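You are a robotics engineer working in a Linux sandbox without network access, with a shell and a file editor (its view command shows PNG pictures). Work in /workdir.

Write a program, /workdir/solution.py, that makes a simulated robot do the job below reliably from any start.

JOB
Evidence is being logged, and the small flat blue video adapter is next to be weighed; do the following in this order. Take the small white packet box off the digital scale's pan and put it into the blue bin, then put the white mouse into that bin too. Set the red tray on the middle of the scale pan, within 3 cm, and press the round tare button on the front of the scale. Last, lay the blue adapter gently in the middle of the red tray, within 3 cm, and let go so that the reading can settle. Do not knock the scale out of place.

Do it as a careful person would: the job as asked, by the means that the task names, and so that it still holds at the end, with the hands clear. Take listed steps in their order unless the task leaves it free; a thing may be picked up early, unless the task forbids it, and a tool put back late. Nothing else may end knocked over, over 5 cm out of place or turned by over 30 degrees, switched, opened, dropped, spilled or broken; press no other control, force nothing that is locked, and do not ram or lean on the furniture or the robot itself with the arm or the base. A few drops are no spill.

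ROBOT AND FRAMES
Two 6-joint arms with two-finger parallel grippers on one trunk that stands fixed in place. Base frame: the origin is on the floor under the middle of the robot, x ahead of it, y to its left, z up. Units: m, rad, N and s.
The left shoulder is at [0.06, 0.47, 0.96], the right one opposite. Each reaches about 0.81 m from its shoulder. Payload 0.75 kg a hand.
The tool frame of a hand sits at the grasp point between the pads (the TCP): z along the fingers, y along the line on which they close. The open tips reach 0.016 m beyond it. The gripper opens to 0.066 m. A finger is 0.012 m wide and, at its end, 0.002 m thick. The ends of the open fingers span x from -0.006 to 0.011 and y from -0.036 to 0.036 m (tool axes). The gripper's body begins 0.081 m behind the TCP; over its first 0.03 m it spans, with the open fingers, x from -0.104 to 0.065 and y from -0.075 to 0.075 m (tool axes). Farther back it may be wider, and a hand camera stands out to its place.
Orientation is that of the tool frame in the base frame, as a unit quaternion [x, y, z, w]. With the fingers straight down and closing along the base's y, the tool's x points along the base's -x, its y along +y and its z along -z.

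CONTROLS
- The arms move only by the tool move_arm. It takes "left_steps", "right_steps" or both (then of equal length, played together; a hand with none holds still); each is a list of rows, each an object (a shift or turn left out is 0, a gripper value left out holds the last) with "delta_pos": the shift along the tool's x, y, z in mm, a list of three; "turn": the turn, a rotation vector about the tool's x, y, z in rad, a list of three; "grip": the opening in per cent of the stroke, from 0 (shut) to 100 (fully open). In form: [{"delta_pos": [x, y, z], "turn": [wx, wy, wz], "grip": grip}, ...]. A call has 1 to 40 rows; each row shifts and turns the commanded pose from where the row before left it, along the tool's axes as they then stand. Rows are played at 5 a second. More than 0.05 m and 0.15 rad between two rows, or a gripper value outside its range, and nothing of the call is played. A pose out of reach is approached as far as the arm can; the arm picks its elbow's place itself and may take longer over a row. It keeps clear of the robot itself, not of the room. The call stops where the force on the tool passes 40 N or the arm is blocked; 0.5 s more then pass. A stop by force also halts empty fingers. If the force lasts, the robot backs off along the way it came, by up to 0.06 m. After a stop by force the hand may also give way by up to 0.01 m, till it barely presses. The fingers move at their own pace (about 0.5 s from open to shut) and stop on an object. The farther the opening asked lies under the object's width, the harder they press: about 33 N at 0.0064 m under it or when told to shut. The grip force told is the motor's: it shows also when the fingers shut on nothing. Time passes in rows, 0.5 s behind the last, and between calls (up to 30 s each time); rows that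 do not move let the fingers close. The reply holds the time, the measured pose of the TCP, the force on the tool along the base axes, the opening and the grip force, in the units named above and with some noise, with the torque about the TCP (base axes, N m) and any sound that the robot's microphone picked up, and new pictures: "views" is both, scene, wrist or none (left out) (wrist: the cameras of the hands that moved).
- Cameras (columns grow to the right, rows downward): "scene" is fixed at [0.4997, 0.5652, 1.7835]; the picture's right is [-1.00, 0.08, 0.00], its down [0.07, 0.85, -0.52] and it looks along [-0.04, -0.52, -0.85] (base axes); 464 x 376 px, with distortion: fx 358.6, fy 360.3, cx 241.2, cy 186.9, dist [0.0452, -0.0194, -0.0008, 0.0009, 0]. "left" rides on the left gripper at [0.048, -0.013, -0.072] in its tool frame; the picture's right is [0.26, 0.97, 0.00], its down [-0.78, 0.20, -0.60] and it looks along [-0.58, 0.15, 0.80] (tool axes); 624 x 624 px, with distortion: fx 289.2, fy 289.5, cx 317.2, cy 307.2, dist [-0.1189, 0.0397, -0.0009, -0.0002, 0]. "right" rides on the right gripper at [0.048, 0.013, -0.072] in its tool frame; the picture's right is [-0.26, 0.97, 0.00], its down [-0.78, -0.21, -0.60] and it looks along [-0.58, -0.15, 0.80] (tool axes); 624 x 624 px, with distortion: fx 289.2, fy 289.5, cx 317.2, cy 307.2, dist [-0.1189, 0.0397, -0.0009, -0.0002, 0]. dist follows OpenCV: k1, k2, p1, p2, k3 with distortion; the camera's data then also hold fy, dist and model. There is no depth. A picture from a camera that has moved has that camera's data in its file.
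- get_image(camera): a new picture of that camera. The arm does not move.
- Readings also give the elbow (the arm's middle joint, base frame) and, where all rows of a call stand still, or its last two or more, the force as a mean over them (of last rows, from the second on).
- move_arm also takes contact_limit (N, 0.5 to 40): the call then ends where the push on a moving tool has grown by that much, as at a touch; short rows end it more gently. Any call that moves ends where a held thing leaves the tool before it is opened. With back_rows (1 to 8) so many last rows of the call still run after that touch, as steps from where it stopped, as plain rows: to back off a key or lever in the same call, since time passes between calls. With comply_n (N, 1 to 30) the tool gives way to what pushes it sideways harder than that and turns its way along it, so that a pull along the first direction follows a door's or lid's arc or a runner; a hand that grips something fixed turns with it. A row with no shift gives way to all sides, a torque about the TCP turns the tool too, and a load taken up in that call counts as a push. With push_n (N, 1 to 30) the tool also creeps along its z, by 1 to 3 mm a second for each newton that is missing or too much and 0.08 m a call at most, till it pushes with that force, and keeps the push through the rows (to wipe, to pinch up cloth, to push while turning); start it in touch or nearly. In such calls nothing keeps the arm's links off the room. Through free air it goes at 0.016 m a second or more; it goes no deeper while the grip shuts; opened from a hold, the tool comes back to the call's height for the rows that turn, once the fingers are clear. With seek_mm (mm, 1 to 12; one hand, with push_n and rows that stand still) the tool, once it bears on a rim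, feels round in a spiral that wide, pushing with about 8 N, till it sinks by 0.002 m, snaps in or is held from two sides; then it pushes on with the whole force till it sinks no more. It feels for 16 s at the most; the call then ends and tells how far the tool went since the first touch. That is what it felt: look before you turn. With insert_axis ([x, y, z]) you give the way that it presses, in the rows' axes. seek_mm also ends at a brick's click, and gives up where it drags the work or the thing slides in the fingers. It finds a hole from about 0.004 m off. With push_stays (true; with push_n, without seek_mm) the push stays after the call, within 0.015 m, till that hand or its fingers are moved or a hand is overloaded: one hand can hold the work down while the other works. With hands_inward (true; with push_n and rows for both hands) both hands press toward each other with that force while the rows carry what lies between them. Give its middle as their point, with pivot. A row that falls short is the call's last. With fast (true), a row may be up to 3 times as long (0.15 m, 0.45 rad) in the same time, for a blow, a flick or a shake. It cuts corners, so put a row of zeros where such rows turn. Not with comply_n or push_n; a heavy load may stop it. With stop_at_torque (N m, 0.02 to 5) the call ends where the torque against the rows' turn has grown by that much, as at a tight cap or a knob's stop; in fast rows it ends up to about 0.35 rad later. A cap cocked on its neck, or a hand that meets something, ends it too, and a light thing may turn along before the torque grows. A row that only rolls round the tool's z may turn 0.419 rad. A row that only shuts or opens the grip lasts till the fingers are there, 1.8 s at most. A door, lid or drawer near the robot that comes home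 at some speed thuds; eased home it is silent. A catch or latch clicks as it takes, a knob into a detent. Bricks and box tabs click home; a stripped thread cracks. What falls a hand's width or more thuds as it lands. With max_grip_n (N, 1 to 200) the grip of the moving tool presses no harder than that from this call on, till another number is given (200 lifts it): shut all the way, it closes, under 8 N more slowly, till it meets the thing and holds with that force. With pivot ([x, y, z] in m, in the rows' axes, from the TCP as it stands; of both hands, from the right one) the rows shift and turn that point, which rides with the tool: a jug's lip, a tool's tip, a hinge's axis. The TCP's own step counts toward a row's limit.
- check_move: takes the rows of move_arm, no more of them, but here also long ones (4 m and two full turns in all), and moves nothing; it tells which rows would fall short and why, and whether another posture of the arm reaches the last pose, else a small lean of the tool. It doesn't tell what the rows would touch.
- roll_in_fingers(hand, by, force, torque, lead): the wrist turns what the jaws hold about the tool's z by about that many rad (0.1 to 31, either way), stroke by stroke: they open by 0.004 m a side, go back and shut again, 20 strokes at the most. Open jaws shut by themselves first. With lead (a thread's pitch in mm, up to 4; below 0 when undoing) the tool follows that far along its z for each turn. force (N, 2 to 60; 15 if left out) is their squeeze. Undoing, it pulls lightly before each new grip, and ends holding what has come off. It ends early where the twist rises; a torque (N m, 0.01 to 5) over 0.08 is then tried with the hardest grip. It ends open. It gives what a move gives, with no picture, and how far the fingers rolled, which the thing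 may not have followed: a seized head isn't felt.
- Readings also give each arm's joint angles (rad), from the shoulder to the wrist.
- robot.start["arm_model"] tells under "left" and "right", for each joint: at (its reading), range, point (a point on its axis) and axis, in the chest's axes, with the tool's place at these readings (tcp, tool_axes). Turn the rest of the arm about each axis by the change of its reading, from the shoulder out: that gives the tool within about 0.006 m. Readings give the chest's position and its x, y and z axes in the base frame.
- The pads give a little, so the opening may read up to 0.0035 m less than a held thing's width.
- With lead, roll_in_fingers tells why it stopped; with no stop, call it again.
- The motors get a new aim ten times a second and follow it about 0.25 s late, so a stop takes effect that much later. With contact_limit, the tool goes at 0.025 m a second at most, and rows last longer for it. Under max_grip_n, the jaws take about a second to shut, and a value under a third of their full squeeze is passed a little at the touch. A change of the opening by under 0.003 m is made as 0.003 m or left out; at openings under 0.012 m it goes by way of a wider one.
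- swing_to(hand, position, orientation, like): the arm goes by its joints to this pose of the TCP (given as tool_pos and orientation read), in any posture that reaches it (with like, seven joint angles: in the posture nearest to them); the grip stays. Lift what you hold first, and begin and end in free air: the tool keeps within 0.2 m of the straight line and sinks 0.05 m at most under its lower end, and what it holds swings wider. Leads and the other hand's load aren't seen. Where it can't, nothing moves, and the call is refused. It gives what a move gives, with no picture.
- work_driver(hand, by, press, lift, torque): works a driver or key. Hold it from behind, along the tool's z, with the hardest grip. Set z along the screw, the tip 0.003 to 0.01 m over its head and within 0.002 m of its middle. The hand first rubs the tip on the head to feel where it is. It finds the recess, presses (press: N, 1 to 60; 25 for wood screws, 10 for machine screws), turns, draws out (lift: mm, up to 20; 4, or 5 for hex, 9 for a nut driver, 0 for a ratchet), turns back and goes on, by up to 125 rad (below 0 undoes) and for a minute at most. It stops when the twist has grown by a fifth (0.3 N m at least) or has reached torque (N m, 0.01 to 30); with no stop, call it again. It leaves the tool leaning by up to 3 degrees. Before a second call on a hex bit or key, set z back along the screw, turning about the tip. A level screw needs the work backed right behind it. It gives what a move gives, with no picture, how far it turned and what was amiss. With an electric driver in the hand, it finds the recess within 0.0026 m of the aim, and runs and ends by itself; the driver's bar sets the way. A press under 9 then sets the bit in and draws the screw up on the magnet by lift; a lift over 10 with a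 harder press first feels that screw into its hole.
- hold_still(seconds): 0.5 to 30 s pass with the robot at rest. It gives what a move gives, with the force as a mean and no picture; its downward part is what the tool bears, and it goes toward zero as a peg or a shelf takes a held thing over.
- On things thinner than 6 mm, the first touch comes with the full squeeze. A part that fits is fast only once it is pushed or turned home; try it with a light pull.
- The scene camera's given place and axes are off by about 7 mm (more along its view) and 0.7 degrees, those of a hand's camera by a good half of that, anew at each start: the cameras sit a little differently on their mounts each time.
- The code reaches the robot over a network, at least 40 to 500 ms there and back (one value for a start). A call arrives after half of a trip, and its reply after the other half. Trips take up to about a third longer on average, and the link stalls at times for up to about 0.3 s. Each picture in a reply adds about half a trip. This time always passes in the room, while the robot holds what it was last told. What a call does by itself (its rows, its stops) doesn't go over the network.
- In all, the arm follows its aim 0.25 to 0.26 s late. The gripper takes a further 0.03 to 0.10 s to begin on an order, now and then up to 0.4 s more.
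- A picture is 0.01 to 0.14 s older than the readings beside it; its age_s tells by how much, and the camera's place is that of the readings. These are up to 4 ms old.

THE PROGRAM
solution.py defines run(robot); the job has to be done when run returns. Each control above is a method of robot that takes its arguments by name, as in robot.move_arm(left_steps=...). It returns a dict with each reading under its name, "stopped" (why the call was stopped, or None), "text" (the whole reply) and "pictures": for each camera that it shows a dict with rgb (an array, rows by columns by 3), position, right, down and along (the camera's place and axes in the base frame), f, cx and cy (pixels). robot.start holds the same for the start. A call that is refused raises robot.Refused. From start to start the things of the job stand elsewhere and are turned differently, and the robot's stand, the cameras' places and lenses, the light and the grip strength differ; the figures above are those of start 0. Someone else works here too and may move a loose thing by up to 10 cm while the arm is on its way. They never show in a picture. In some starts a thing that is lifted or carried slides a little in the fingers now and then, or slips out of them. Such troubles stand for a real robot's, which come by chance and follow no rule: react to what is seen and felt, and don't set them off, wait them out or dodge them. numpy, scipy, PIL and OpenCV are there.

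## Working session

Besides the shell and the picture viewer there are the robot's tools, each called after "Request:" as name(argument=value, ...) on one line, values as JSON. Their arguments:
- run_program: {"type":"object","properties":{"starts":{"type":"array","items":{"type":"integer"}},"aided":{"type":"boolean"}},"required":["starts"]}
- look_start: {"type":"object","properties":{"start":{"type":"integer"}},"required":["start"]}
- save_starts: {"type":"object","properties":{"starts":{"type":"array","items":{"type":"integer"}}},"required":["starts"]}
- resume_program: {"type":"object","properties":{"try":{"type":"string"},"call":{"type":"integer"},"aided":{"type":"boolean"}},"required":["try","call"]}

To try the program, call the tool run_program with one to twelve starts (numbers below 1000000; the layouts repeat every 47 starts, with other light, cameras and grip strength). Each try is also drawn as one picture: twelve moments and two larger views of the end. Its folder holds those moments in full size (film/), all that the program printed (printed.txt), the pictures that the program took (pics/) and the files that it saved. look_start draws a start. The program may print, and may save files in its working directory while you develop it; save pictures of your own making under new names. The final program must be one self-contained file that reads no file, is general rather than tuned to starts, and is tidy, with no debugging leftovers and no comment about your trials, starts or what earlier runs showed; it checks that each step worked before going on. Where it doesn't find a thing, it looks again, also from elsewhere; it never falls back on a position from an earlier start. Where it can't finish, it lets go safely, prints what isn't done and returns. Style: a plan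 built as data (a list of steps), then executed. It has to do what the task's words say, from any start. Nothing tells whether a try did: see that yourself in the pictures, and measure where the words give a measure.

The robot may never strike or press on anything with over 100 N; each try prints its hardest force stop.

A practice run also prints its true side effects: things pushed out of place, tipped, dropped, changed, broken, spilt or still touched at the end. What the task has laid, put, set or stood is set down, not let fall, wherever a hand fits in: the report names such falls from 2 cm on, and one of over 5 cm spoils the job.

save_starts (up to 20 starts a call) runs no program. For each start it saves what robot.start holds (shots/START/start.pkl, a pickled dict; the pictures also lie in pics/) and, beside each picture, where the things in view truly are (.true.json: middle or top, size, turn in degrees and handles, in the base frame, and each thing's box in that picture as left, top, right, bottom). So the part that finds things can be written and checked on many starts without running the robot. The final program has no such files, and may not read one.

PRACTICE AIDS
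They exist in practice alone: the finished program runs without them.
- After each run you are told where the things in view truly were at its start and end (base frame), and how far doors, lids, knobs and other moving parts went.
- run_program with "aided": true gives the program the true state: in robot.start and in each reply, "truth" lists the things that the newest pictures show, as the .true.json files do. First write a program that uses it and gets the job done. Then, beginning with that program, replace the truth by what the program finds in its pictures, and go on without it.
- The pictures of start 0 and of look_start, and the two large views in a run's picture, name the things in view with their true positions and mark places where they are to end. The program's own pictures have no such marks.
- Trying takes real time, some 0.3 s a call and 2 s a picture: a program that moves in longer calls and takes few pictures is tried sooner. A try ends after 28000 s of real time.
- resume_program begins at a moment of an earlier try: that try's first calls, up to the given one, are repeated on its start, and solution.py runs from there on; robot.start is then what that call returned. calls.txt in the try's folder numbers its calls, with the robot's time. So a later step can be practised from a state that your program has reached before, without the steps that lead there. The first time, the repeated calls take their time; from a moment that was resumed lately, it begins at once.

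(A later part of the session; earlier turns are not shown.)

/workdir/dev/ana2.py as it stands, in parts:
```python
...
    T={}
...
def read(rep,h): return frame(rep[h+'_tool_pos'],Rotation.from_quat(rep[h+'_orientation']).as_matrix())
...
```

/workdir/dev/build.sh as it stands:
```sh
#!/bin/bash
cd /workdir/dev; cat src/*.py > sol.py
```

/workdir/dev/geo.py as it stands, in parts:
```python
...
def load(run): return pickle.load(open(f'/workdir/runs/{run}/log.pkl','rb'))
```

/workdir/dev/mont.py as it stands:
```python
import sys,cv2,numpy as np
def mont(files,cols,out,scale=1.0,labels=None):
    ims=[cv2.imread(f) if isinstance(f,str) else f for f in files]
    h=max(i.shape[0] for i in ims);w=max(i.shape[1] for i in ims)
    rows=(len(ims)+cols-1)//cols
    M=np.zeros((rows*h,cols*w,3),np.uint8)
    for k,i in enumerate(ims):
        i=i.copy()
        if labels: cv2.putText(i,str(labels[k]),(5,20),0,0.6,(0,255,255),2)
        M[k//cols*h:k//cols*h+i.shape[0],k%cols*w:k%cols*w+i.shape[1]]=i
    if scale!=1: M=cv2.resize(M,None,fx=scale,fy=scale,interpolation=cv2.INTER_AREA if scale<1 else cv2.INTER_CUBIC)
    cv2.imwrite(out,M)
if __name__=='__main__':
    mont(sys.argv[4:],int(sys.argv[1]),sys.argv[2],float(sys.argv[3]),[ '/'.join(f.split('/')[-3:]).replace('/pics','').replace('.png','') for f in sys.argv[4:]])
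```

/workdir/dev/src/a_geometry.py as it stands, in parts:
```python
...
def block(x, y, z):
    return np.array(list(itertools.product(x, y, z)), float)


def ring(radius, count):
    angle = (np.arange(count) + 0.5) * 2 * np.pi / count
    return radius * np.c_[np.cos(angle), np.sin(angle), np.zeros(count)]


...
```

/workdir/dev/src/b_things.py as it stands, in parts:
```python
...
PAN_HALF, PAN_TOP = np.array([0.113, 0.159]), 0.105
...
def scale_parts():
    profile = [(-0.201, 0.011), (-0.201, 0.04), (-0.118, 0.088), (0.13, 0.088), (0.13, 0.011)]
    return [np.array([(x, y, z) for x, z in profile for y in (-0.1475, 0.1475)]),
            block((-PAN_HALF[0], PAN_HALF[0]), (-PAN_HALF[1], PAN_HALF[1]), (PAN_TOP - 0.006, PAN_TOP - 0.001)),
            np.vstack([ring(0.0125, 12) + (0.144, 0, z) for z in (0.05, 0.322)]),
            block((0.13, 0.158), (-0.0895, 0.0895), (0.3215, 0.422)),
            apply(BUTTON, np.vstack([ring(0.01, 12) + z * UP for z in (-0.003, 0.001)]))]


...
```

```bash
    return about(2, heading) @ about(1, -np.asarray(tilt)) @ DOWN


def wedge(*sections):
    return np.array([(x * half, y, z) for half, inner, outer, z in sections for x in (-1, 1) for y in (inner, outer)])


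FINGER = Shape([wedge((0.0051, 0.0009, 0.0028, 0.017), (0.0167, 0.0033, 0.018, -0.03))], "dark",
               [wedge((0.0167, 0.0033, 0.018, -0.03), (0.022, 0.003, 0.03, -0.045), (0.028, 0.003, 0.03, -0.08))],
               step=0.002, lowest_edge=-0.025)


def finger_places(opening):
    return [frame([0, side * opening / 2, 0], about(2, np.pi * (side < 0))) for side in (-1, 1)]


def rods(*ends):
    """Balls (x, y, z, radius) strung between pairs of end balls."""
    return np.vstack([np.linspace(start, end, 1 + int(np.ceil(length(np.subtract(start, end)) / (start[3] + end[3]))))
                      for start, end in ends])


FINGER_BALLS = rods(*(pair for x in (-1, 1) for pair in (
    ((0.004 * x, 0.002, 0.0135, 0.0025), (0.011 * x, 0.011, -0.03, 0.007)),
    ((0.013 * x, 0.017, -0.047, 0.012), (0.017 * x, 0.016, -0.07, 0.013)))))
BODY_BALLS = rods(((0.024, -0.063, -0.093, 0.013), (0.024, 0.063, -0.093, 0.013)),
                  ((-0.024, -0.063, -0.093, 0.013), (-0.024, 0.063, -0.093, 0.013)),
                  ((0, -0.056, -0.103, 0.022), (0, 0.056, -0.103, 0.022)),
                  ((0.053, -0.014, -0.082, 0.016), (0.053, 0.014, -0.082, 0.016)),
                  ((-0.07, 0, -0.12, 0.032), (-0.098, 0, -0.122, 0.034)),
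                  ((0, 0, -0.135, 0.048), (0, 0, -0.21, 0.048)))


def hand_balls(opening):
    """Balls that fill the hand, in the tool frame: the fingers first, then the body."""
    finger = FINGER_BALLS + (0, opening / 2, 0, 0)
    return np.vstack([finger, finger * (1, -1, 1, 1), BODY_BALLS])


def arm_balls(side, tool, opening):
    """Balls that fill the whole arm, in the base frame."""
    hand = hand_balls(opening)
    wrist, elbow, shoulder = (np.append(point, 0.04) for point in (
        wrist_of(tool), elbow_of(side, joints_of(side, tool)), SHOULDERS[side]))
    return np.vstack([np.c_[apply(tool, hand[:, :3]), hand[:, 3] + 0.008],
                      np.linspace(wrist, elbow, 8), np.linspace(elbow, shoulder, 8)])
E
git mv 2>/dev/null; rm src/c_pictures.py
cat > src/d_pictures.py <<'E'


# ---------------------------------------------------------------- pictures
# Poses and points are in the camera's frame here.

class Picture:
    """A picture with its lens, and the colour channels in which the things stand out."""

    def __init__(self, camera, data):
        self.camera = camera
        self.rgb = data["rgb"]
        self.size = np.array(self.rgb.shape[1::-1])
        self.focal = np.array([data["f"], data.get("fy", data["f"])])
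        self.centre = np.array([data["cx"], data["cy"]])
        self.lens = np.array(data.get("dist", np.zeros(5)))
        axes = Rotation.from_matrix(np.column_stack([data["right"], data["down"], data["along"]]))
        self.pose = frame(data["position"], axes.as_matrix())
        image = cv2.GaussianBlur(self.rgb.astype(np.float32), (0, 0), 0.9)
        red, green, blue = cv2.split(image)
        total = red + green + blue + 30
        self.channels = {
            None: np.sqrt(image / 255),
            "red": np.clip(np.minimum(red + blue - 2 * green, red - blue) / total / 0.3, 0, 1.3),
            "blue": np.clip(np.minimum(blue - red, 1.6 * (blue - green)) / total / 0.25, 0, 1.3),
            "white": 1.5 * np.log(blue + 20),
            "dark": -np.log(image.max(2) + 20),
        }
        self.edge_maps = {}

    def project(self, points):
        """Pixels of points; those out of view come to lie far outside the picture."""
        depth = np.maximum(points[..., 2], 1e-6)
        x, y = np.clip(points[..., 0] / depth, -3, 3), np.clip(points[..., 1] / depth, -3, 3)
        k1, k2, p1, p2 = self.lens[:4]
        square = np.minimum(x * x + y * y, 3)
        radial = 1 + square * (k1 + k2 * square)
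        bent = np.stack([x * radial + 2 * p1 * x * y + p2 * (square + 2 * x * x),
                         y * radial + 2 * p2 * x * y + p1 * (square + 2 * y * y)], -1)
        return bent * self.focal + self.centre

    def inside(self, pixels, margin=4):
        return ((pixels > margin) & (pixels < self.size - 1 - margin)).all(-1)

    def sample(self, colour, pixels):
        """A channel's values at a table of pixels."""
        return cv2.remap(self.channels[colour], pixels.astype(np.float32), None, cv2.INTER_LINEAR,
                         borderMode=cv2.BORDER_REPLICATE)

    def edge_map(self, colour, shrink):
        """For 16 directions, how near each pixel of the shrunk picture lies to an edge that faces that way."""
        if (colour, shrink) not in self.edge_maps:
            image = cv2.resize(self.channels[colour], None, fx=1 / shrink, fy=1 / shrink, interpolation=cv2.INTER_AREA)
            dx, dy = (np.atleast_3d(cv2.Sobel(image, -1, *order)) / 8 for order in ((1, 0), (0, 1)))
            maps = []
            for cos, sin in ring(1, 16)[:, :2].astype(np.float32):
                across, along = dx * cos + dy * sin, length(dy * cos - dx * sin)
                fall = np.maximum((-across[..., 0] if colour else length(across)) - 1.5 * along, 0)
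                strength = cv2.dilate(fall / (fall + (0.05 if colour else 0.012)), np.ones((3, 3)))
                maps.append(np.pad(cv2.GaussianBlur(strength, (0, 0), 1.0), 1))
            self.edge_maps[colour, shrink] = np.array(maps)
        return self.edge_maps[colour, shrink]


class Edges:
    """The edges of one body that a camera should see, and the edges that the picture has near them."""

    def __init__(self, picture, shape, pose, others=(), balls=np.zeros((0, 4))):
        self.picture, self.shape = picture, shape
        points, across, outline, coloured = shape.edges(pose)
        keep = picture.inside(picture.project(points))
        for other, place in others:
            keep[keep] = ~other.hits(place, points[keep], shrink=-0.002 if other is FINGER else 0.0005).any(0)
        depth = unit(points) @ balls[:, :3].T
        keep &= ~((length(balls[:, :3]) ** 2 - depth ** 2 < balls[:, 3] ** 2) & (depth > 0)
                  & (depth < length(points)[:, None])).any(1)
        self.seen_share = (outline & keep).sum() / max(1, outline.sum())
        self.points, across, self.outline, self.coloured = points[keep], across[keep], outline[keep], coloured[keep]
        self.local = apply(inv(pose), self.points)
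        self.pixels = picture.project(self.points)
        along = picture.project(self.points + 1e-4 * np.cross(unit(self.points), across)) - self.pixels
        self.normals = unit(along[:, ::-1] * (1, -1))
        self.normals *= np.sign(self.advance(self.points + 1e-4 * across))[:, None]
        slopes = np.stack([self.advance(self.points + step) for step in 1e-6 * np.eye(3)], 1) / 1e-6
        self.by_twist = np.c_[slopes, np.cross(self.points - pose[:3, 3], slopes)]

    def advance(self, points):
        """How far across its edge each point has moved in the picture."""
        return ((self.picture.project(points) - self.pixels) * self.normals).sum(-1)

    def rough_match(self, poses, shrink):
        """For each of many poses near its own, how well a shrunk picture bears out the body's edges."""
        every = 1 + len(self.local) // 90
        pixels = self.picture.project(apply(poses, self.local[::every]))
        normals, coloured = self.normals[::every], self.coloured[::every]
        direction = np.floor(np.arctan2(normals[:, 1], normals[:, 0]) * 8 / np.pi).astype(int) % 16
        strength = np.zeros(pixels.shape[:2])
        for colour, chosen in ((self.shape.colour, coloured), (None, ~coloured)):
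            maps = self.picture.edge_map(colour, shrink)
            index = np.clip((pixels[:, chosen] + 0.5) / shrink + 1, 0, np.array(maps.shape[:0:-1]) - 1).astype(int)
            strength[:, chosen] = maps[direction[chosen], index[..., 1], index[..., 0]]
        weights = np.where(self.outline[::every], 1.0, 0.4)
        return strength @ weights / weights.sum()

    def search(self, radius):
        """Note the picture's edges within so many pixels across each expected one."""
        steps = np.arange(-radius - 1.5, radius + 1.6, 0.5)
        self.offsets = steps[2:-2]
        lines = self.pixels[:, None] + steps[:, None] * self.normals[:, None]
        profile = self.picture.sample(None, lines)
        change = length(profile[:, 2:] - profile[:, :-2]) / 0.02
        if self.shape.colour:
            profile = self.picture.sample(self.shape.colour, lines)
            change = np.where(self.coloured[:, None], (profile[:, :-2] - profile[:, 2:]) / 0.06, 0.7 * change)
        inner = np.maximum(change[:, 1:-1], 0)
        self.strength = ((inner >= change[:, 2:]) & (inner > change[:, :-2])) * inner ** 2 / (inner ** 2 + 1)

    def pull(self, pose, width):
        """For each point of the body at this pose: its way to the edges near it, and their strength."""
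        apart = self.offsets - self.advance(apply(pose, self.local))[:, None]
        weights = self.strength * np.exp(-0.5 * (apart / width) ** 2)
        total = weights.sum(1)
        return (weights * apart).sum(1) / (total + 1e-9), total
E
cat > src/e_estimate.py <<'E'


# ---------------------------------------------------------------- where everything is

def spreads(shifts, turns):
    return np.r_[np.broadcast_to(shifts, 3), np.broadcast_to(turns, 3) * DEGREE]


# The unknowns, six numbers each, and how far off they may be at first. Each arm has offsets in its
# joints, a camera that sits off its place, and a sway that changes as its posture does.
SWAY = spreads(0.003, 0.5)
UNKNOWNS = {
    "scene": spreads(0.007, 0.7),
    **{(side, "joints"): np.array([1.3, 1.3, 1.3, 2.5, 2.5, 2.5]) * DEGREE for side in SHOULDERS},
    **{(side, "mount"): spreads((0.0025, 0.0025, 0.004), 0.4) for side in SHOULDERS},
    **{(side, "sway"): SWAY for side in SHOULDERS},
    **{name: spreads(0.01, 1) for name in SHAPES},
}
SLOTS = {key: slice(6 * index, 6 * index + 6) for index, key in enumerate(UNKNOWNS)}


class Estimate:
    """The poses of the things, hands and cameras, with their errors as one Gaussian."""

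    def __init__(self):
        self.spread = np.diag(np.concatenate(list(UNKNOWNS.values())) ** 2)
        self.errors = np.zeros(len(self.spread))
        self.anchors, self.holders = {}, {}
        self.joints, self.openings, self.mounts = {}, {}, {}

    def drift(self, key, kept, noise):
        """Keep so much of an unknown's value, and add noise to it."""
        slot, factors = SLOTS[key], np.ones(len(self.errors))
        factors[slot] = kept
        self.errors = self.errors * factors
        self.spread = self.spread * np.outer(factors, factors)
        self.spread[slot, slot] += np.diag(noise ** 2)

    def read_arm(self, side, tool):
        joints = joints_of(side, tool)
        kept = np.exp(-length(joints - self.joints.get(side, joints)) / 1.5)
        self.drift((side, "sway"), kept, SWAY * np.sqrt(1 - kept ** 2))
        self.joints[side] = joints

    def put(self, name, pose, spread, holder=None):
        """Start afresh with a thing at this pose; the spread of a held thing is in the tool's axes."""
        self.anchors[name] = inv(self.tool(holder)) @ pose if holder else pose
        self.holders[name] = holder
        self.drift(name, 0.0, spread)

    def lose(self, name):
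        self.anchors.pop(name, None)
        self.holders.pop(name, None)

    def held_by(self, side):
        return next((name for name, holder in self.holders.items() if holder == side), None)

    def error(self, key, errors=None):
        return (self.errors if errors is None else errors)[..., SLOTS[key]]

    def tool(self, side, errors=None):
        joints = self.joints[side] + self.error((side, "joints"), errors)
        return nudge(tool_of(side, joints), self.error((side, "sway"), errors))

    def joints_for(self, side, tool):
        """What the joints read when the tool truly has this pose."""
        return joints_of(side, nudge(tool, -self.error((side, "sway")))) - self.error((side, "joints"))

    def pose(self, name, errors=None):
        pose = nudge(self.anchors[name], self.error(name, errors))
        return self.tool(self.holders[name], errors) @ pose if self.holders[name] else pose

    def camera(self, picture, errors=None):
        side = picture.camera
        if side == "scene":
            return nudge(picture.pose, self.error("scene", errors))
        return self.tool(side, errors) @ nudge(self.mounts[side], self.error((side, "mount"), errors))

    def surfaces(self, name):
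        """The surfaces besides the desk on which the thing could be, as (owner, pose, half size)."""
        return [(owner, self.pose(owner) @ frame(height * UP), half) for owner, (height, half) in SURFACES.items()
                if owner in self.anchors and not self.holders[owner]
                and list(SHAPES).index(owner) < list(SHAPES).index(name)]

    def ground(self, name, points):
        """The height at which the thing would rest over each point."""
        heights = np.full(len(points), DESK_TOP)
        for _, pose, half in self.surfaces(name):
            over = (np.abs(apply(inv(pose), points)[:, :2]) < half).all(1)
            heights[over] = np.maximum(heights[over], pose[2, 3])
        return heights


class View:
    """One picture set against an estimate, which it improves."""

    def __init__(self, picture, estimate):
        self.picture, self.estimate = picture, copy.deepcopy(estimate)
        self.support, self.seen_share = {}, {}
        balls = np.vstack([arm_balls(side, estimate.tool(side), estimate.openings[side])
                           for side in SHOULDERS if side != picture.camera])
        self.balls = np.c_[apply(inv(estimate.camera(picture)), balls[:, :3]), balls[:, 3]]

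    def bodies(self, errors=None):
        """Each known thing, and the fingers before the camera, as (shape, pose in the camera's frame)."""
        estimate, side = self.estimate, self.picture.camera
        to_camera = inv(estimate.camera(self.picture, errors))
        bodies = {name: (SHAPES[name], to_camera @ estimate.pose(name, errors)) for name in estimate.anchors}
        if side != "scene":
            tool = to_camera @ estimate.tool(side, errors)
            bodies.update({index: (FINGER, tool @ place)
                           for index, place in enumerate(finger_places(estimate.openings[side]))})
        return bodies

    def edges(self, names, errors=None):
        bodies = self.bodies(errors)
        edges = {name: Edges(self.picture, *bodies[name], [bodies[key] for key in bodies if key != name], self.balls)
                 for name in names}
        self.seen_share.update({name: edges[name].seen_share for name in names})
        return {name: edges[name] for name in names if edges[name].outline.sum() >= 8}

    def guesses(self, names):
        """The likeliest few of many random values of the errors, as starting points for a fit."""
        estimate, edges = self.estimate, self.edges(names)
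        draws = RANDOM.normal(size=(4000, len(estimate.errors))) * RANDOM.uniform(0.3, 1.5, (4000, 1))
        errors = estimate.errors + draws @ np.linalg.cholesky(estimate.spread).T
        bodies = self.bodies(errors)
        scores = sum(len(edges[name].local) ** 0.5 * edges[name].rough_match(bodies[name][1], 3) for name in edges)
        return list(errors[np.argsort(-scores)[:3]]) if edges else []

    def fit(self, names, errors=None):
        """Draw the estimate onto the picture's edges, from coarse to fine, and note each body's support."""
        estimate = self.estimate
        errors = estimate.errors if errors is None else errors
        information = prior = inv(estimate.spread)
        edges = {}
        for stage in ((7, 6, 5, 4, 3), (3, 2.5, 2, 1.5), (1.5, 1.2, 1, 1)):
            edges = self.edges(names, errors)
            varied = self.bodies(errors + np.vstack([0 * errors, 1e-6 * np.eye(len(errors))]))
            slopes, scales = {}, {}
            for name in edges:
                poses = varied[name][1]
                slopes[name] = edges[name].by_twist @ gap(poses[0], poses[1:]).T / 1e-6
                doubt = np.sqrt(((slopes[name] @ estimate.spread) * slopes[name]).sum(1).mean())
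                size = length(edges[name].pixels.std(0))
                scales[name] = np.clip(min(doubt, size / 4) / 7, 0.25, 1.5)
                edges[name].search(int(3 * max(1.0, stage[0] * scales[name])) + 1)
            for width in stage:
                bodies, information, pull = self.bodies(errors), prior, prior @ (estimate.errors - errors)
                for name in edges:
                    own_width = max(1.0, width * scales[name])
                    way, total = edges[name].pull(bodies[name][1], own_width)
                    weights = total / (total + 0.15) / (3 * own_width) ** 2
                    information = information + slopes[name].T @ (slopes[name] * weights[:, None])
                    pull = pull + slopes[name].T @ (weights * way)
                errors = errors + 1.4 * np.linalg.solve(information, pull)
        bodies = self.bodies(errors)
        for name, found in edges.items():
            total = found.pull(bodies[name][1], 1.5)[1]
            self.support[name] = np.minimum(total[found.outline] / 0.4, 1).mean()
        self.merit = sum(self.support[name] * found.outline.sum() for name, found in edges.items())
        self.strain = (errors - estimate.errors) @ prior @ (errors - estimate.errors)
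        estimate.errors, estimate.spread = errors, inv(information)
        self.found_edges = edges
        return self
E
cat > src/f_search.py <<'E'


# ---------------------------------------------------------------- finding things

WORK_AREA = (np.array([0.2, -0.75]), np.array([0.85, 0.75]))
SUPPORTED = 0.62


def likely_spots(view, name, rest, around, radius):
    """Spots on the desk or a surface over which the thing's middle may be, with the picture's cell of each."""
    picture, estimate, shape = view.picture, view.estimate, SHAPES[name]
    camera = estimate.camera(picture)
    distance = length(camera[:3, 3] - (around if radius < 1 else (0.5, camera[1, 3] / 2, DESK_TOP)))
    size = length(shape.high[:2] - shape.low[:2]) / 2 * picture.focal[0] / distance
    shrink = int(np.clip(size / 14, 1, 4))
    grid = block(*(np.arange(-0.1 * side, 1.1 * side, 2 * shrink) for side in picture.size), [1])
    rays = np.c_[(grid[:, :2] - picture.centre) / picture.focal, grid[:, 2]] @ camera[:3, :3].T
    half_height = np.ptp(shape.corners @ rest[2]) / 2
    spots, cells = [], []
    for level, height in enumerate([DESK_TOP] + [pose[2, 3] for _, pose, _ in estimate.surfaces(name)]):
        span = (height + half_height - camera[2, 3]) / np.minimum(rays[:, 2], -1e-6)
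        points = camera[:3, 3] + rays * span[:, None] - half_height * UP
        keep = (span > 0) & ((points[:, :2] > WORK_AREA[0]) & (points[:, :2] < WORK_AREA[1])).all(1)
        keep &= (length((points - around)[:, :2]) < radius) & (np.abs(estimate.ground(name, points) - height) < 1e-6)
        if shape.colour in ("red", "blue") and keep.any():
            probes = ring(0.3 * np.min(shape.high[:2] - shape.low[:2]), 6) + half_height * UP
            pixels = picture.project(apply(inv(camera), points[keep][None] + probes[:, None]))
            chunks = np.array_split(pixels, 1 + pixels.shape[1] // 30000, axis=1)
            keep[keep] = np.hstack([picture.sample(shape.colour, chunk) > 0.45 for chunk in chunks]).sum(0) >= 2
        spots.append(points[keep])
        cells.append(np.floor(grid[keep, :2] / 70) @ (1, 100) + 10000 * level)
    return np.vstack(spots), np.concatenate(cells), size, shrink


def rough_poses(view, name, around, radius, rests):
    """The few poses of the thing that match the picture best, out of a grid of spots and turns."""
    shape, to_camera = SHAPES[name], inv(view.estimate.camera(view.picture))
    others = [body for key, body in view.bodies().items() if key != name]
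    ranked = []
    for rest in rests:
        spots, cells, size, shrink = likely_spots(view, name, rest, around, radius)
        span = TURNS.get(name, np.pi)
        rotations = about(2, np.linspace(-span, span, 4 * int(span * max(size / shrink, 9) / 7 + 1), endpoint=False))
        for cell, rotation in itertools.product(np.unique(cells), rotations @ rest):
            poses = resting(name, rotation, spots[cells == cell])
            edges = Edges(view.picture, shape, to_camera @ resting(name, rotation, spots[cells == cell].mean(0)))
            if edges.seen_share > 0.3:
                scores = edges.rough_match(to_camera @ poses, shrink)
                ranked.append((scores.max() * edges.seen_share ** 0.3, poses[scores.argmax()]))
    rescored = []
    for score, pose in sorted(ranked, key=lambda entry: -entry[0])[:40]:
        edges = Edges(view.picture, shape, to_camera @ pose, others, view.balls)
        if edges.seen_share > 0.3:
            rescored.append((edges.rough_match(to_camera @ pose[None], shrink)[0] * edges.seen_share ** 0.3, pose))
    chosen = []
    for _, pose in sorted(rescored, key=lambda entry: -entry[0]):
        if not any(near(pose, other, 0.015, 25 * DEGREE) for other in chosen):
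            chosen.append(pose)
    return chosen[:6]


def looks_white(view, name):
    """Whether the thing is clearly lighter than what lies around it, as a grey one is not."""
    edges = view.found_edges[name]
    pixels = edges.pixels[edges.outline]
    inner, outer = (view.picture.sample("white", (pixels.mean(0) + (pixels - pixels.mean(0)) * factor)[None])
                    for factor in (0.55, 1.6))
    return np.percentile(inner, 70) - np.median(outer)


def search(view, name, around, radius, rests):
    """The thing's pose where the picture shows it clearly, and how well it is borne out."""
    best, best_score = None, 0.0
    for pose in rough_poses(view, name, around, radius, rests):
        trial = View(view.picture, view.estimate)
        trial.estimate.put(name, pose, spreads((0.012, 0.012, 0.0005), (0.5, 0.5, 10)))
        trial.fit([name])
        support, share = trial.support.get(name, 0.0), trial.seen_share[name]
        if support < SUPPORTED or share < 0.35 or (name in ("mouse", "box") and looks_white(trial, name) < 0.2):
            continue
        score = support * share ** 0.2
        if score > best_score:
            best, best_score = trial.estimate.pose(name), score
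    return best, best_score
E
bash build.sh
cat > ana2.py <<'E'
from sol import *
import sol,pickle,json,time
np.set_printoptions(precision=3,suppress=True,linewidth=200)
NAMES={'parcel scale':'scale','parts bin':'bin','reject tray':'tray','screen wipes box':'box','mouse':'mouse','video adapter':'adapter'}
def truth(things,out=None):
    out={} if out is None else out
    for t in things:
        n=NAMES.get(t['name'])
        if n is None: continue
        if n=='mouse' and abs(t['centre'][0]-0.52)<0.06 and t['yaw']==-95 and t['centre'][1]<-0.35: continue
        T=frame([*t['centre'][:2],t['foot_top_z'][0]],about(2,np.radians(t['yaw'])))
        if n=='scale': T=T@frame([0,0.02,0],about(2,np.pi/2))
        if n=='adapter': T=T@frame([0,0.006,0])
        out[n]=T
    return out
def shot(s):
    T={}
    for c in['scene','left','right']: truth(json.load(open(f'/workdir/shots/{s}/pics/000_{c}.true.json'))['things'],T)
    return pickle.load(open(f'/workdir/shots/{s}/start.pkl','rb')),T
def read(rep,h): return frame(rep[h+'_tool_pos'],Rotation.from_quat(rep[h+'_orientation']).as_matrix())
def fresh(st):
    e=Estimate()
    for h in SHOULDERS:
        e.read_arm(h,read(st,h));e.openings[h]=st[h+'_gripper_width'];e.mounts[h]=inv(read(st,h))@Picture(h,st['pictures'][h]).pose
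    return e
def draw(view,z=1,names=None):
    pic=view.picture
    im=cv2.resize(pic.rgb[...,::-1],None,fx=z,fy=z,interpolation=cv2.INTER_CUBIC);B=view.bodies()
    for n,e in view.edges(names or list(B)).items():
        e.search(4);tot=e.pull(B[n][1],1.5)[1]
        for u,f,o in zip(e.pixels,tot,e.outline): cv2.circle(im,tuple(np.round((u+.5)*z-.5).astype(int)),1,((0,255,0) if o else (255,255,0)) if f>0.2 else (255,0,255),-1)
    return im
def err(n,a,b):
    g=gap(b,a);per={'box':180,'tray':180}.get(n,360);y=(np.degrees(g[5])+per/2)%per-per/2
    return '%4.0f %4.0f %3.0f %4.0f'%(*(g[:3]*1000),y)
E
cat > u1.py <<'E'
from ana2 import *
from mont import mont
import sys
ims=[];S=eval(sys.argv[1])
for s in S:
    st,T=shot(s);est=fresh(st);pic=Picture('scene',st['pictures']['scene']);out='%2d '%s
    for n in SHAPES:
        t=time.time();v=View(pic,est)
        around,rad=(est.pose('scale')[:3,3]+PAN_TOP*UP,0.2) if n=='box' else (np.zeros(3),9)
        p,sc=search(v,n,around,rad,[np.eye(3)])
        if p is None: out+='| %s none'%n[:3].ljust(0)+' '*24;continue
        est.put(n,p,spreads((0.02,0.02,0.0005),(0.3,0.3,10)));v=View(pic,est).fit([n])
        out+='| %s %s %.2f %.1f%s %.0fs'%(n[:3],err(n,p,T[n]) if n in T else '?',v.support.get(n,0),v.seen_share[n],' w%.2f'%looks_white(v,n) if n in('box','mouse') else '',time.time()-t)
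    v=View(pic,est).fit(list(est.anchors));ims.append(draw(v,2))
    print(out,flush=True)
mont(ims[:6],2,sys.argv[2],0.9,list(S))
E
export OMP_NUM_THREADS=1; (python3 u1.py "range(0,6)" m1.png > /tmp/a.txt 2>&1 &  python3 u1.py "range(6,12)" m2.png > /tmp/b.txt 2>&1; wait); cat /tmp/a.txt /tmp/b.txt
```

```text
 0 | sca    2    4 -11   -0 0.97 1.0 1s| bin    2  -18  -0    0 0.90 0.8 1s| tra    8   -6   0    0 1.00 0.8 0s| box    6  -11 -11   -0 1.00 1.0 w1.10 1s| mou    3   -7  -0 -176 1.00 0.7 w0.86 6s| ada    7   -3  -0    0 1.00 1.0 1s
 1 | sca   18  -27 -11   -0 0.94 0.8 1s| bin   32  -12  -0  180 1.00 0.5 0s| tra   22   -9  -0   -1 0.99 0.5 0s| box none                        | mou  137  917  -0  131 0.96 1.0 w1.93 7s| ada   19  -11  -0  164 0.96 1.0 0s
 2 | sca  -16    9 -11   -0 0.96 1.0 1s| bin  -11   -2  -0   -0 0.78 1.0 1s| tra  -14   24  -0    2 1.00 0.8 0s| box   -7    6 -11   -1 0.99 1.0 w1.21 1s| mou  -16   17  -0  178 0.98 1.0 w0.78 6s| ada   -8   10  -0    3 1.00 1.0 1s
 3 | sca    6  -15 -11   -0 0.99 1.0 1s| bin   15  -26  -0    2 0.86 0.9 0s| tra    6  -19   0   -0 1.00 1.0 0s| box    9  -16 -11    2 1.00 1.0 w0.98 1s| mou  431 -370  -0  -40 0.98 0.7 w1.54 7s| ada    6  -11  -0    0 1.00 1.0 1s
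 4 | sca  -10   -3 -11    1 0.98 0.9 1s| bin    3    2  -0    0 0.97 1.0 1s| tra    5   -8   0    1 1.00 1.0 0s| box   -2    3 -11    1 0.99 1.0 w0.35 1s| mou   42  874  -0  -71 0.99 1.0 w1.43 7s| ada  -10   -8  -0   88 1.00 1.0 1s
 5 | sca   -9   -7 -11    0 0.96 1.0 1s| bin  -11    7  -0   -1 0.79 0.9 1s| tra   -8    6  -0   -1 0.98 1.0 0s| box none                        | mou  -11    3  -0   -1 0.95 1.0 w0.51 7s| ada   -3   -8  -0    0 0.97 1.0 1s
 6 | sca    6   14 -11   -0 0.98 1.0 2s| bin    9    6  -0   -0 0.91 0.8 1s| tra    3    3  -0   -1 1.00 0.9 1s| box   80   32 -11  -14 0.84 1.0 w0.99 1s| mou    3   11  -0  179 0.98 1.0 w0.69 9s| ada    5   -1  -0   -7 0.98 0.7 1s
 7 | sca   -7   -4 -11   -1 0.97 1.0 1s| bin  -19   24   0 -178 0.60 0.7 0s| tra   -5   14  -0   -2 0.79 0.8 0s| box   -4    0 -11   -1 1.00 1.0 w0.68 1s| mou   -5   27   0    6 1.00 0.9 w0.83 3s| ada    4    1  -0   -2 1.00 1.0 1s
 8 | sca    1    7 -11    0 0.99 1.0 1s| bin   -1   -1  -0    0 0.87 0.8 1s| tra   -7   -7  -0    1 1.00 1.0 0s| box   74   10 -11  -14 0.83 1.0 w0.95 1s| mou   88  874  -0   90 0.98 1.0 w1.33 7s| ada   -9   -6  -0   -3 1.00 1.0 1s
 9 | sca    4  -18 -11   -0 0.98 0.8 1s| bin   23  -68  -0   -1 0.72 0.8 0s| tra    8   -1   0    1 1.00 1.0 0s| box   12  -27 -11   -1 1.00 1.0 w0.66 1s| mou  191 -222  -0 -143 0.97 0.4 w1.03 3s| ada    8  -12  -0    3 0.99 1.0 1s
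10 | sca   -7    4 -11    1 0.97 1.0 2s| bin   -1    9  -0    0 0.86 0.8 1s| tra  -28   -3  -0   -0 0.98 1.0 0s| box none                        | mou  -18    4  -0   -3 0.92 1.0 w0.44 9s| ada  -15   10  -0  104 0.98 0.7 1s
11 | sca   -0  -21 -11   -1 0.96 1.0 1s| bin   -5  -13  -0  179 0.91 0.8 1s| tra  -13   -5   0   -1 1.00 1.0 0s| box   -7  -12 -11    1 1.00 1.0 w0.99 1s| mou  -13  -11  -0   -5 0.97 0.8 w0.62 6s| ada   -5   -5  -0   -1 1.00 1.0 1s
```

```bash
cd /workdir/dev; python3 - <<'E'
import re
s=open('src/b_things.py').read()
s=s.replace("""            block((-PAN_HALF[0]""","""            block((-0.1, 0.05), (-0.08, 0.08), (0, 0.011)),
            block((-PAN_HALF[0]""")
open('src/b_things.py','w').write(s)
E
bash build.sh; cat > u2.py <<'E'
from ana2 import *
from mont import mont
R={};ims={}
for s in range(60):
    st,T=shot(s)
    for c in['scene','left','right']:
        rgb=st['pictures'][c]['rgb']
        for t in json.load(open(f'/workdir/shots/{s}/pics/000_{c}.true.json'))['things']:
            n=t['name']
            if n not in('mouse','note pad','screen wipes box') or 'box' not in t: continue
            if n=='mouse' and t['yaw']==-95 and t['centre'][1]<-0.35: n='grey'
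            l,tp,r,b=t['box'];cx,cy,w,h=(l+r)/2,(tp+b)/2,(r-l)/2,(b-tp)/2
            if l<15 or tp<15 or r>rgb.shape[1]-15 or b>rgb.shape[0]-15: continue
            a=ring(1,40)[:,:2]
            def sm(k): u=np.clip(np.vstack([(cx,cy)+a*(w,h)*f for f in k]),0,np.array(rgb.shape[1::-1])-1).astype(int);return rgb[u[:,1],u[:,0]].astype(float)
            i=sm([0.2,0.4]);i=np.median(i[i.sum(1)>=np.median(i.sum(1))],0);o=np.median(sm([1.3,1.6]),0)
            R.setdefault(n,[]).append(np.r_[i,o,np.log(i/o),np.log(i[2]/i[0]),np.log(o[2]/o[0]),np.log(i[1]**2/i[0]/i[2])])
            ims.setdefault(n,[]).append(cv2.resize(rgb[tp-12:b+12,l-12:r+12,::-1],(80,80)))
for n,v in R.items():
    print(n,len(v));print(np.percentile(v,[0,5,25,50,75,95,100],axis=0).round(2))
mont(ims['mouse'][:100]+ims['grey'][:40]+ims['screen wipes box'][:80],20,'m1.png')
E
python3 u2.py
```

```text
screen wipes box 124
[[102.5   93.    81.    21.    18.    16.    -0.53  -0.64  -0.72  -0.42  -1.02  -0.07]
 [115.72 104.58  91.58  40.65  37.52  32.88  -0.13  -0.19  -0.26  -0.33  -0.72  -0.  ]
 [162.25 147.   125.88  70.5   63.12  51.75   0.48   0.61   0.78  -0.18  -0.42   0.02]
 [205.   205.5  191.5  115.    90.75  74.25   0.6    0.83   0.91  -0.06  -0.27   0.04]
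 [240.   245.88 243.38 138.5  116.5  107.     0.86   0.98   1.08   0.    -0.12   0.06]
 [255.   255.   255.   169.5  183.42 177.92   1.42   1.49   1.51   0.06  -0.02   0.09]
 [255.   255.   255.   246.   227.5  204.5    1.87   1.97   2.     0.13   0.2    0.15]]
mouse 132
[[ 83.    77.    65.    98.5   84.5   67.5   -0.39  -0.31  -0.22  -0.24  -0.53  -0.06]
 [155.1  153.28 138.55 119.55 103.38  79.2    0.17   0.26   0.38  -0.2   -0.45  -0.  ]
 [193.25 187.5  175.12 136.75 123.    97.     0.3    0.4    0.54  -0.12  -0.39   0.03]
 [219.   211.25 199.75 150.75 135.   107.     0.35   0.45   0.61  -0.08  -0.35   0.04]
 [233.5  233.12 221.75 164.   146.25 118.12   0.39   0.5    0.68  -0.03  -0.31   0.07]
 [253.9  252.   243.45 185.22 163.75 136.47   0.47   0.59   0.78   0.01  -0.2    0.09]
 [255.   255.   255.   203.5  183.   151.5    0.54   0.69   0.87   0.1   -0.1    0.14]]
note pad 37
[[123.   146.   147.    36.    29.    25.     0.37   0.51   0.61   0.06  -0.52   0.06]
 [125.8  146.   151.8   36.8   30.    25.8    0.4    0.57   0.67   0.09  -0.42   0.07]
 [139.   166.   178.    42.    36.    32.     1.17   1.51   1.66   0.17  -0.32   0.08]
 [152.   177.   186.    47.    39.    35.     1.19   1.53   1.69   0.22  -0.25   0.1 ]
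 [161.5  195.   207.    54.    45.    41.5    1.21   1.56   1.72   0.28  -0.19   0.12]
 [188.7  211.6  221.    95.8   99.8   99.8    1.23   1.58   1.76   0.32  -0.05   0.15]
 [198.   223.   227.5  124.   111.   101.5    1.25   1.62   1.81   0.37   0.1    0.16]]
grey 5
[[ 92.    91.    90.   114.    99.    77.    -0.35  -0.23  -0.02  -0.15  -0.53  -0.  ]
 [ 94.    93.5   92.3  118.6  103.2   79.5   -0.35  -0.23  -0.01  -0.14  -0.51  -0.  ]
 [102.   103.5  101.5  137.   120.    89.5   -0.34  -0.2    0.05  -0.07  -0.41   0.  ]
 [105.5  107.   103.   145.   123.    91.    -0.26  -0.11   0.12  -0.02  -0.4    0.01]
 [111.   108.   103.   152.5  126.    97.    -0.24  -0.1    0.14  -0.02  -0.39   0.03]
 [118.2  110.4  103.8  155.7  134.4  104.2   -0.22  -0.09   0.15  -0.01  -0.39   0.05]
 [120.   111.   104.   156.5  136.5  106.    -0.21  -0.08   0.16  -0.    -0.39   0.05]]
```

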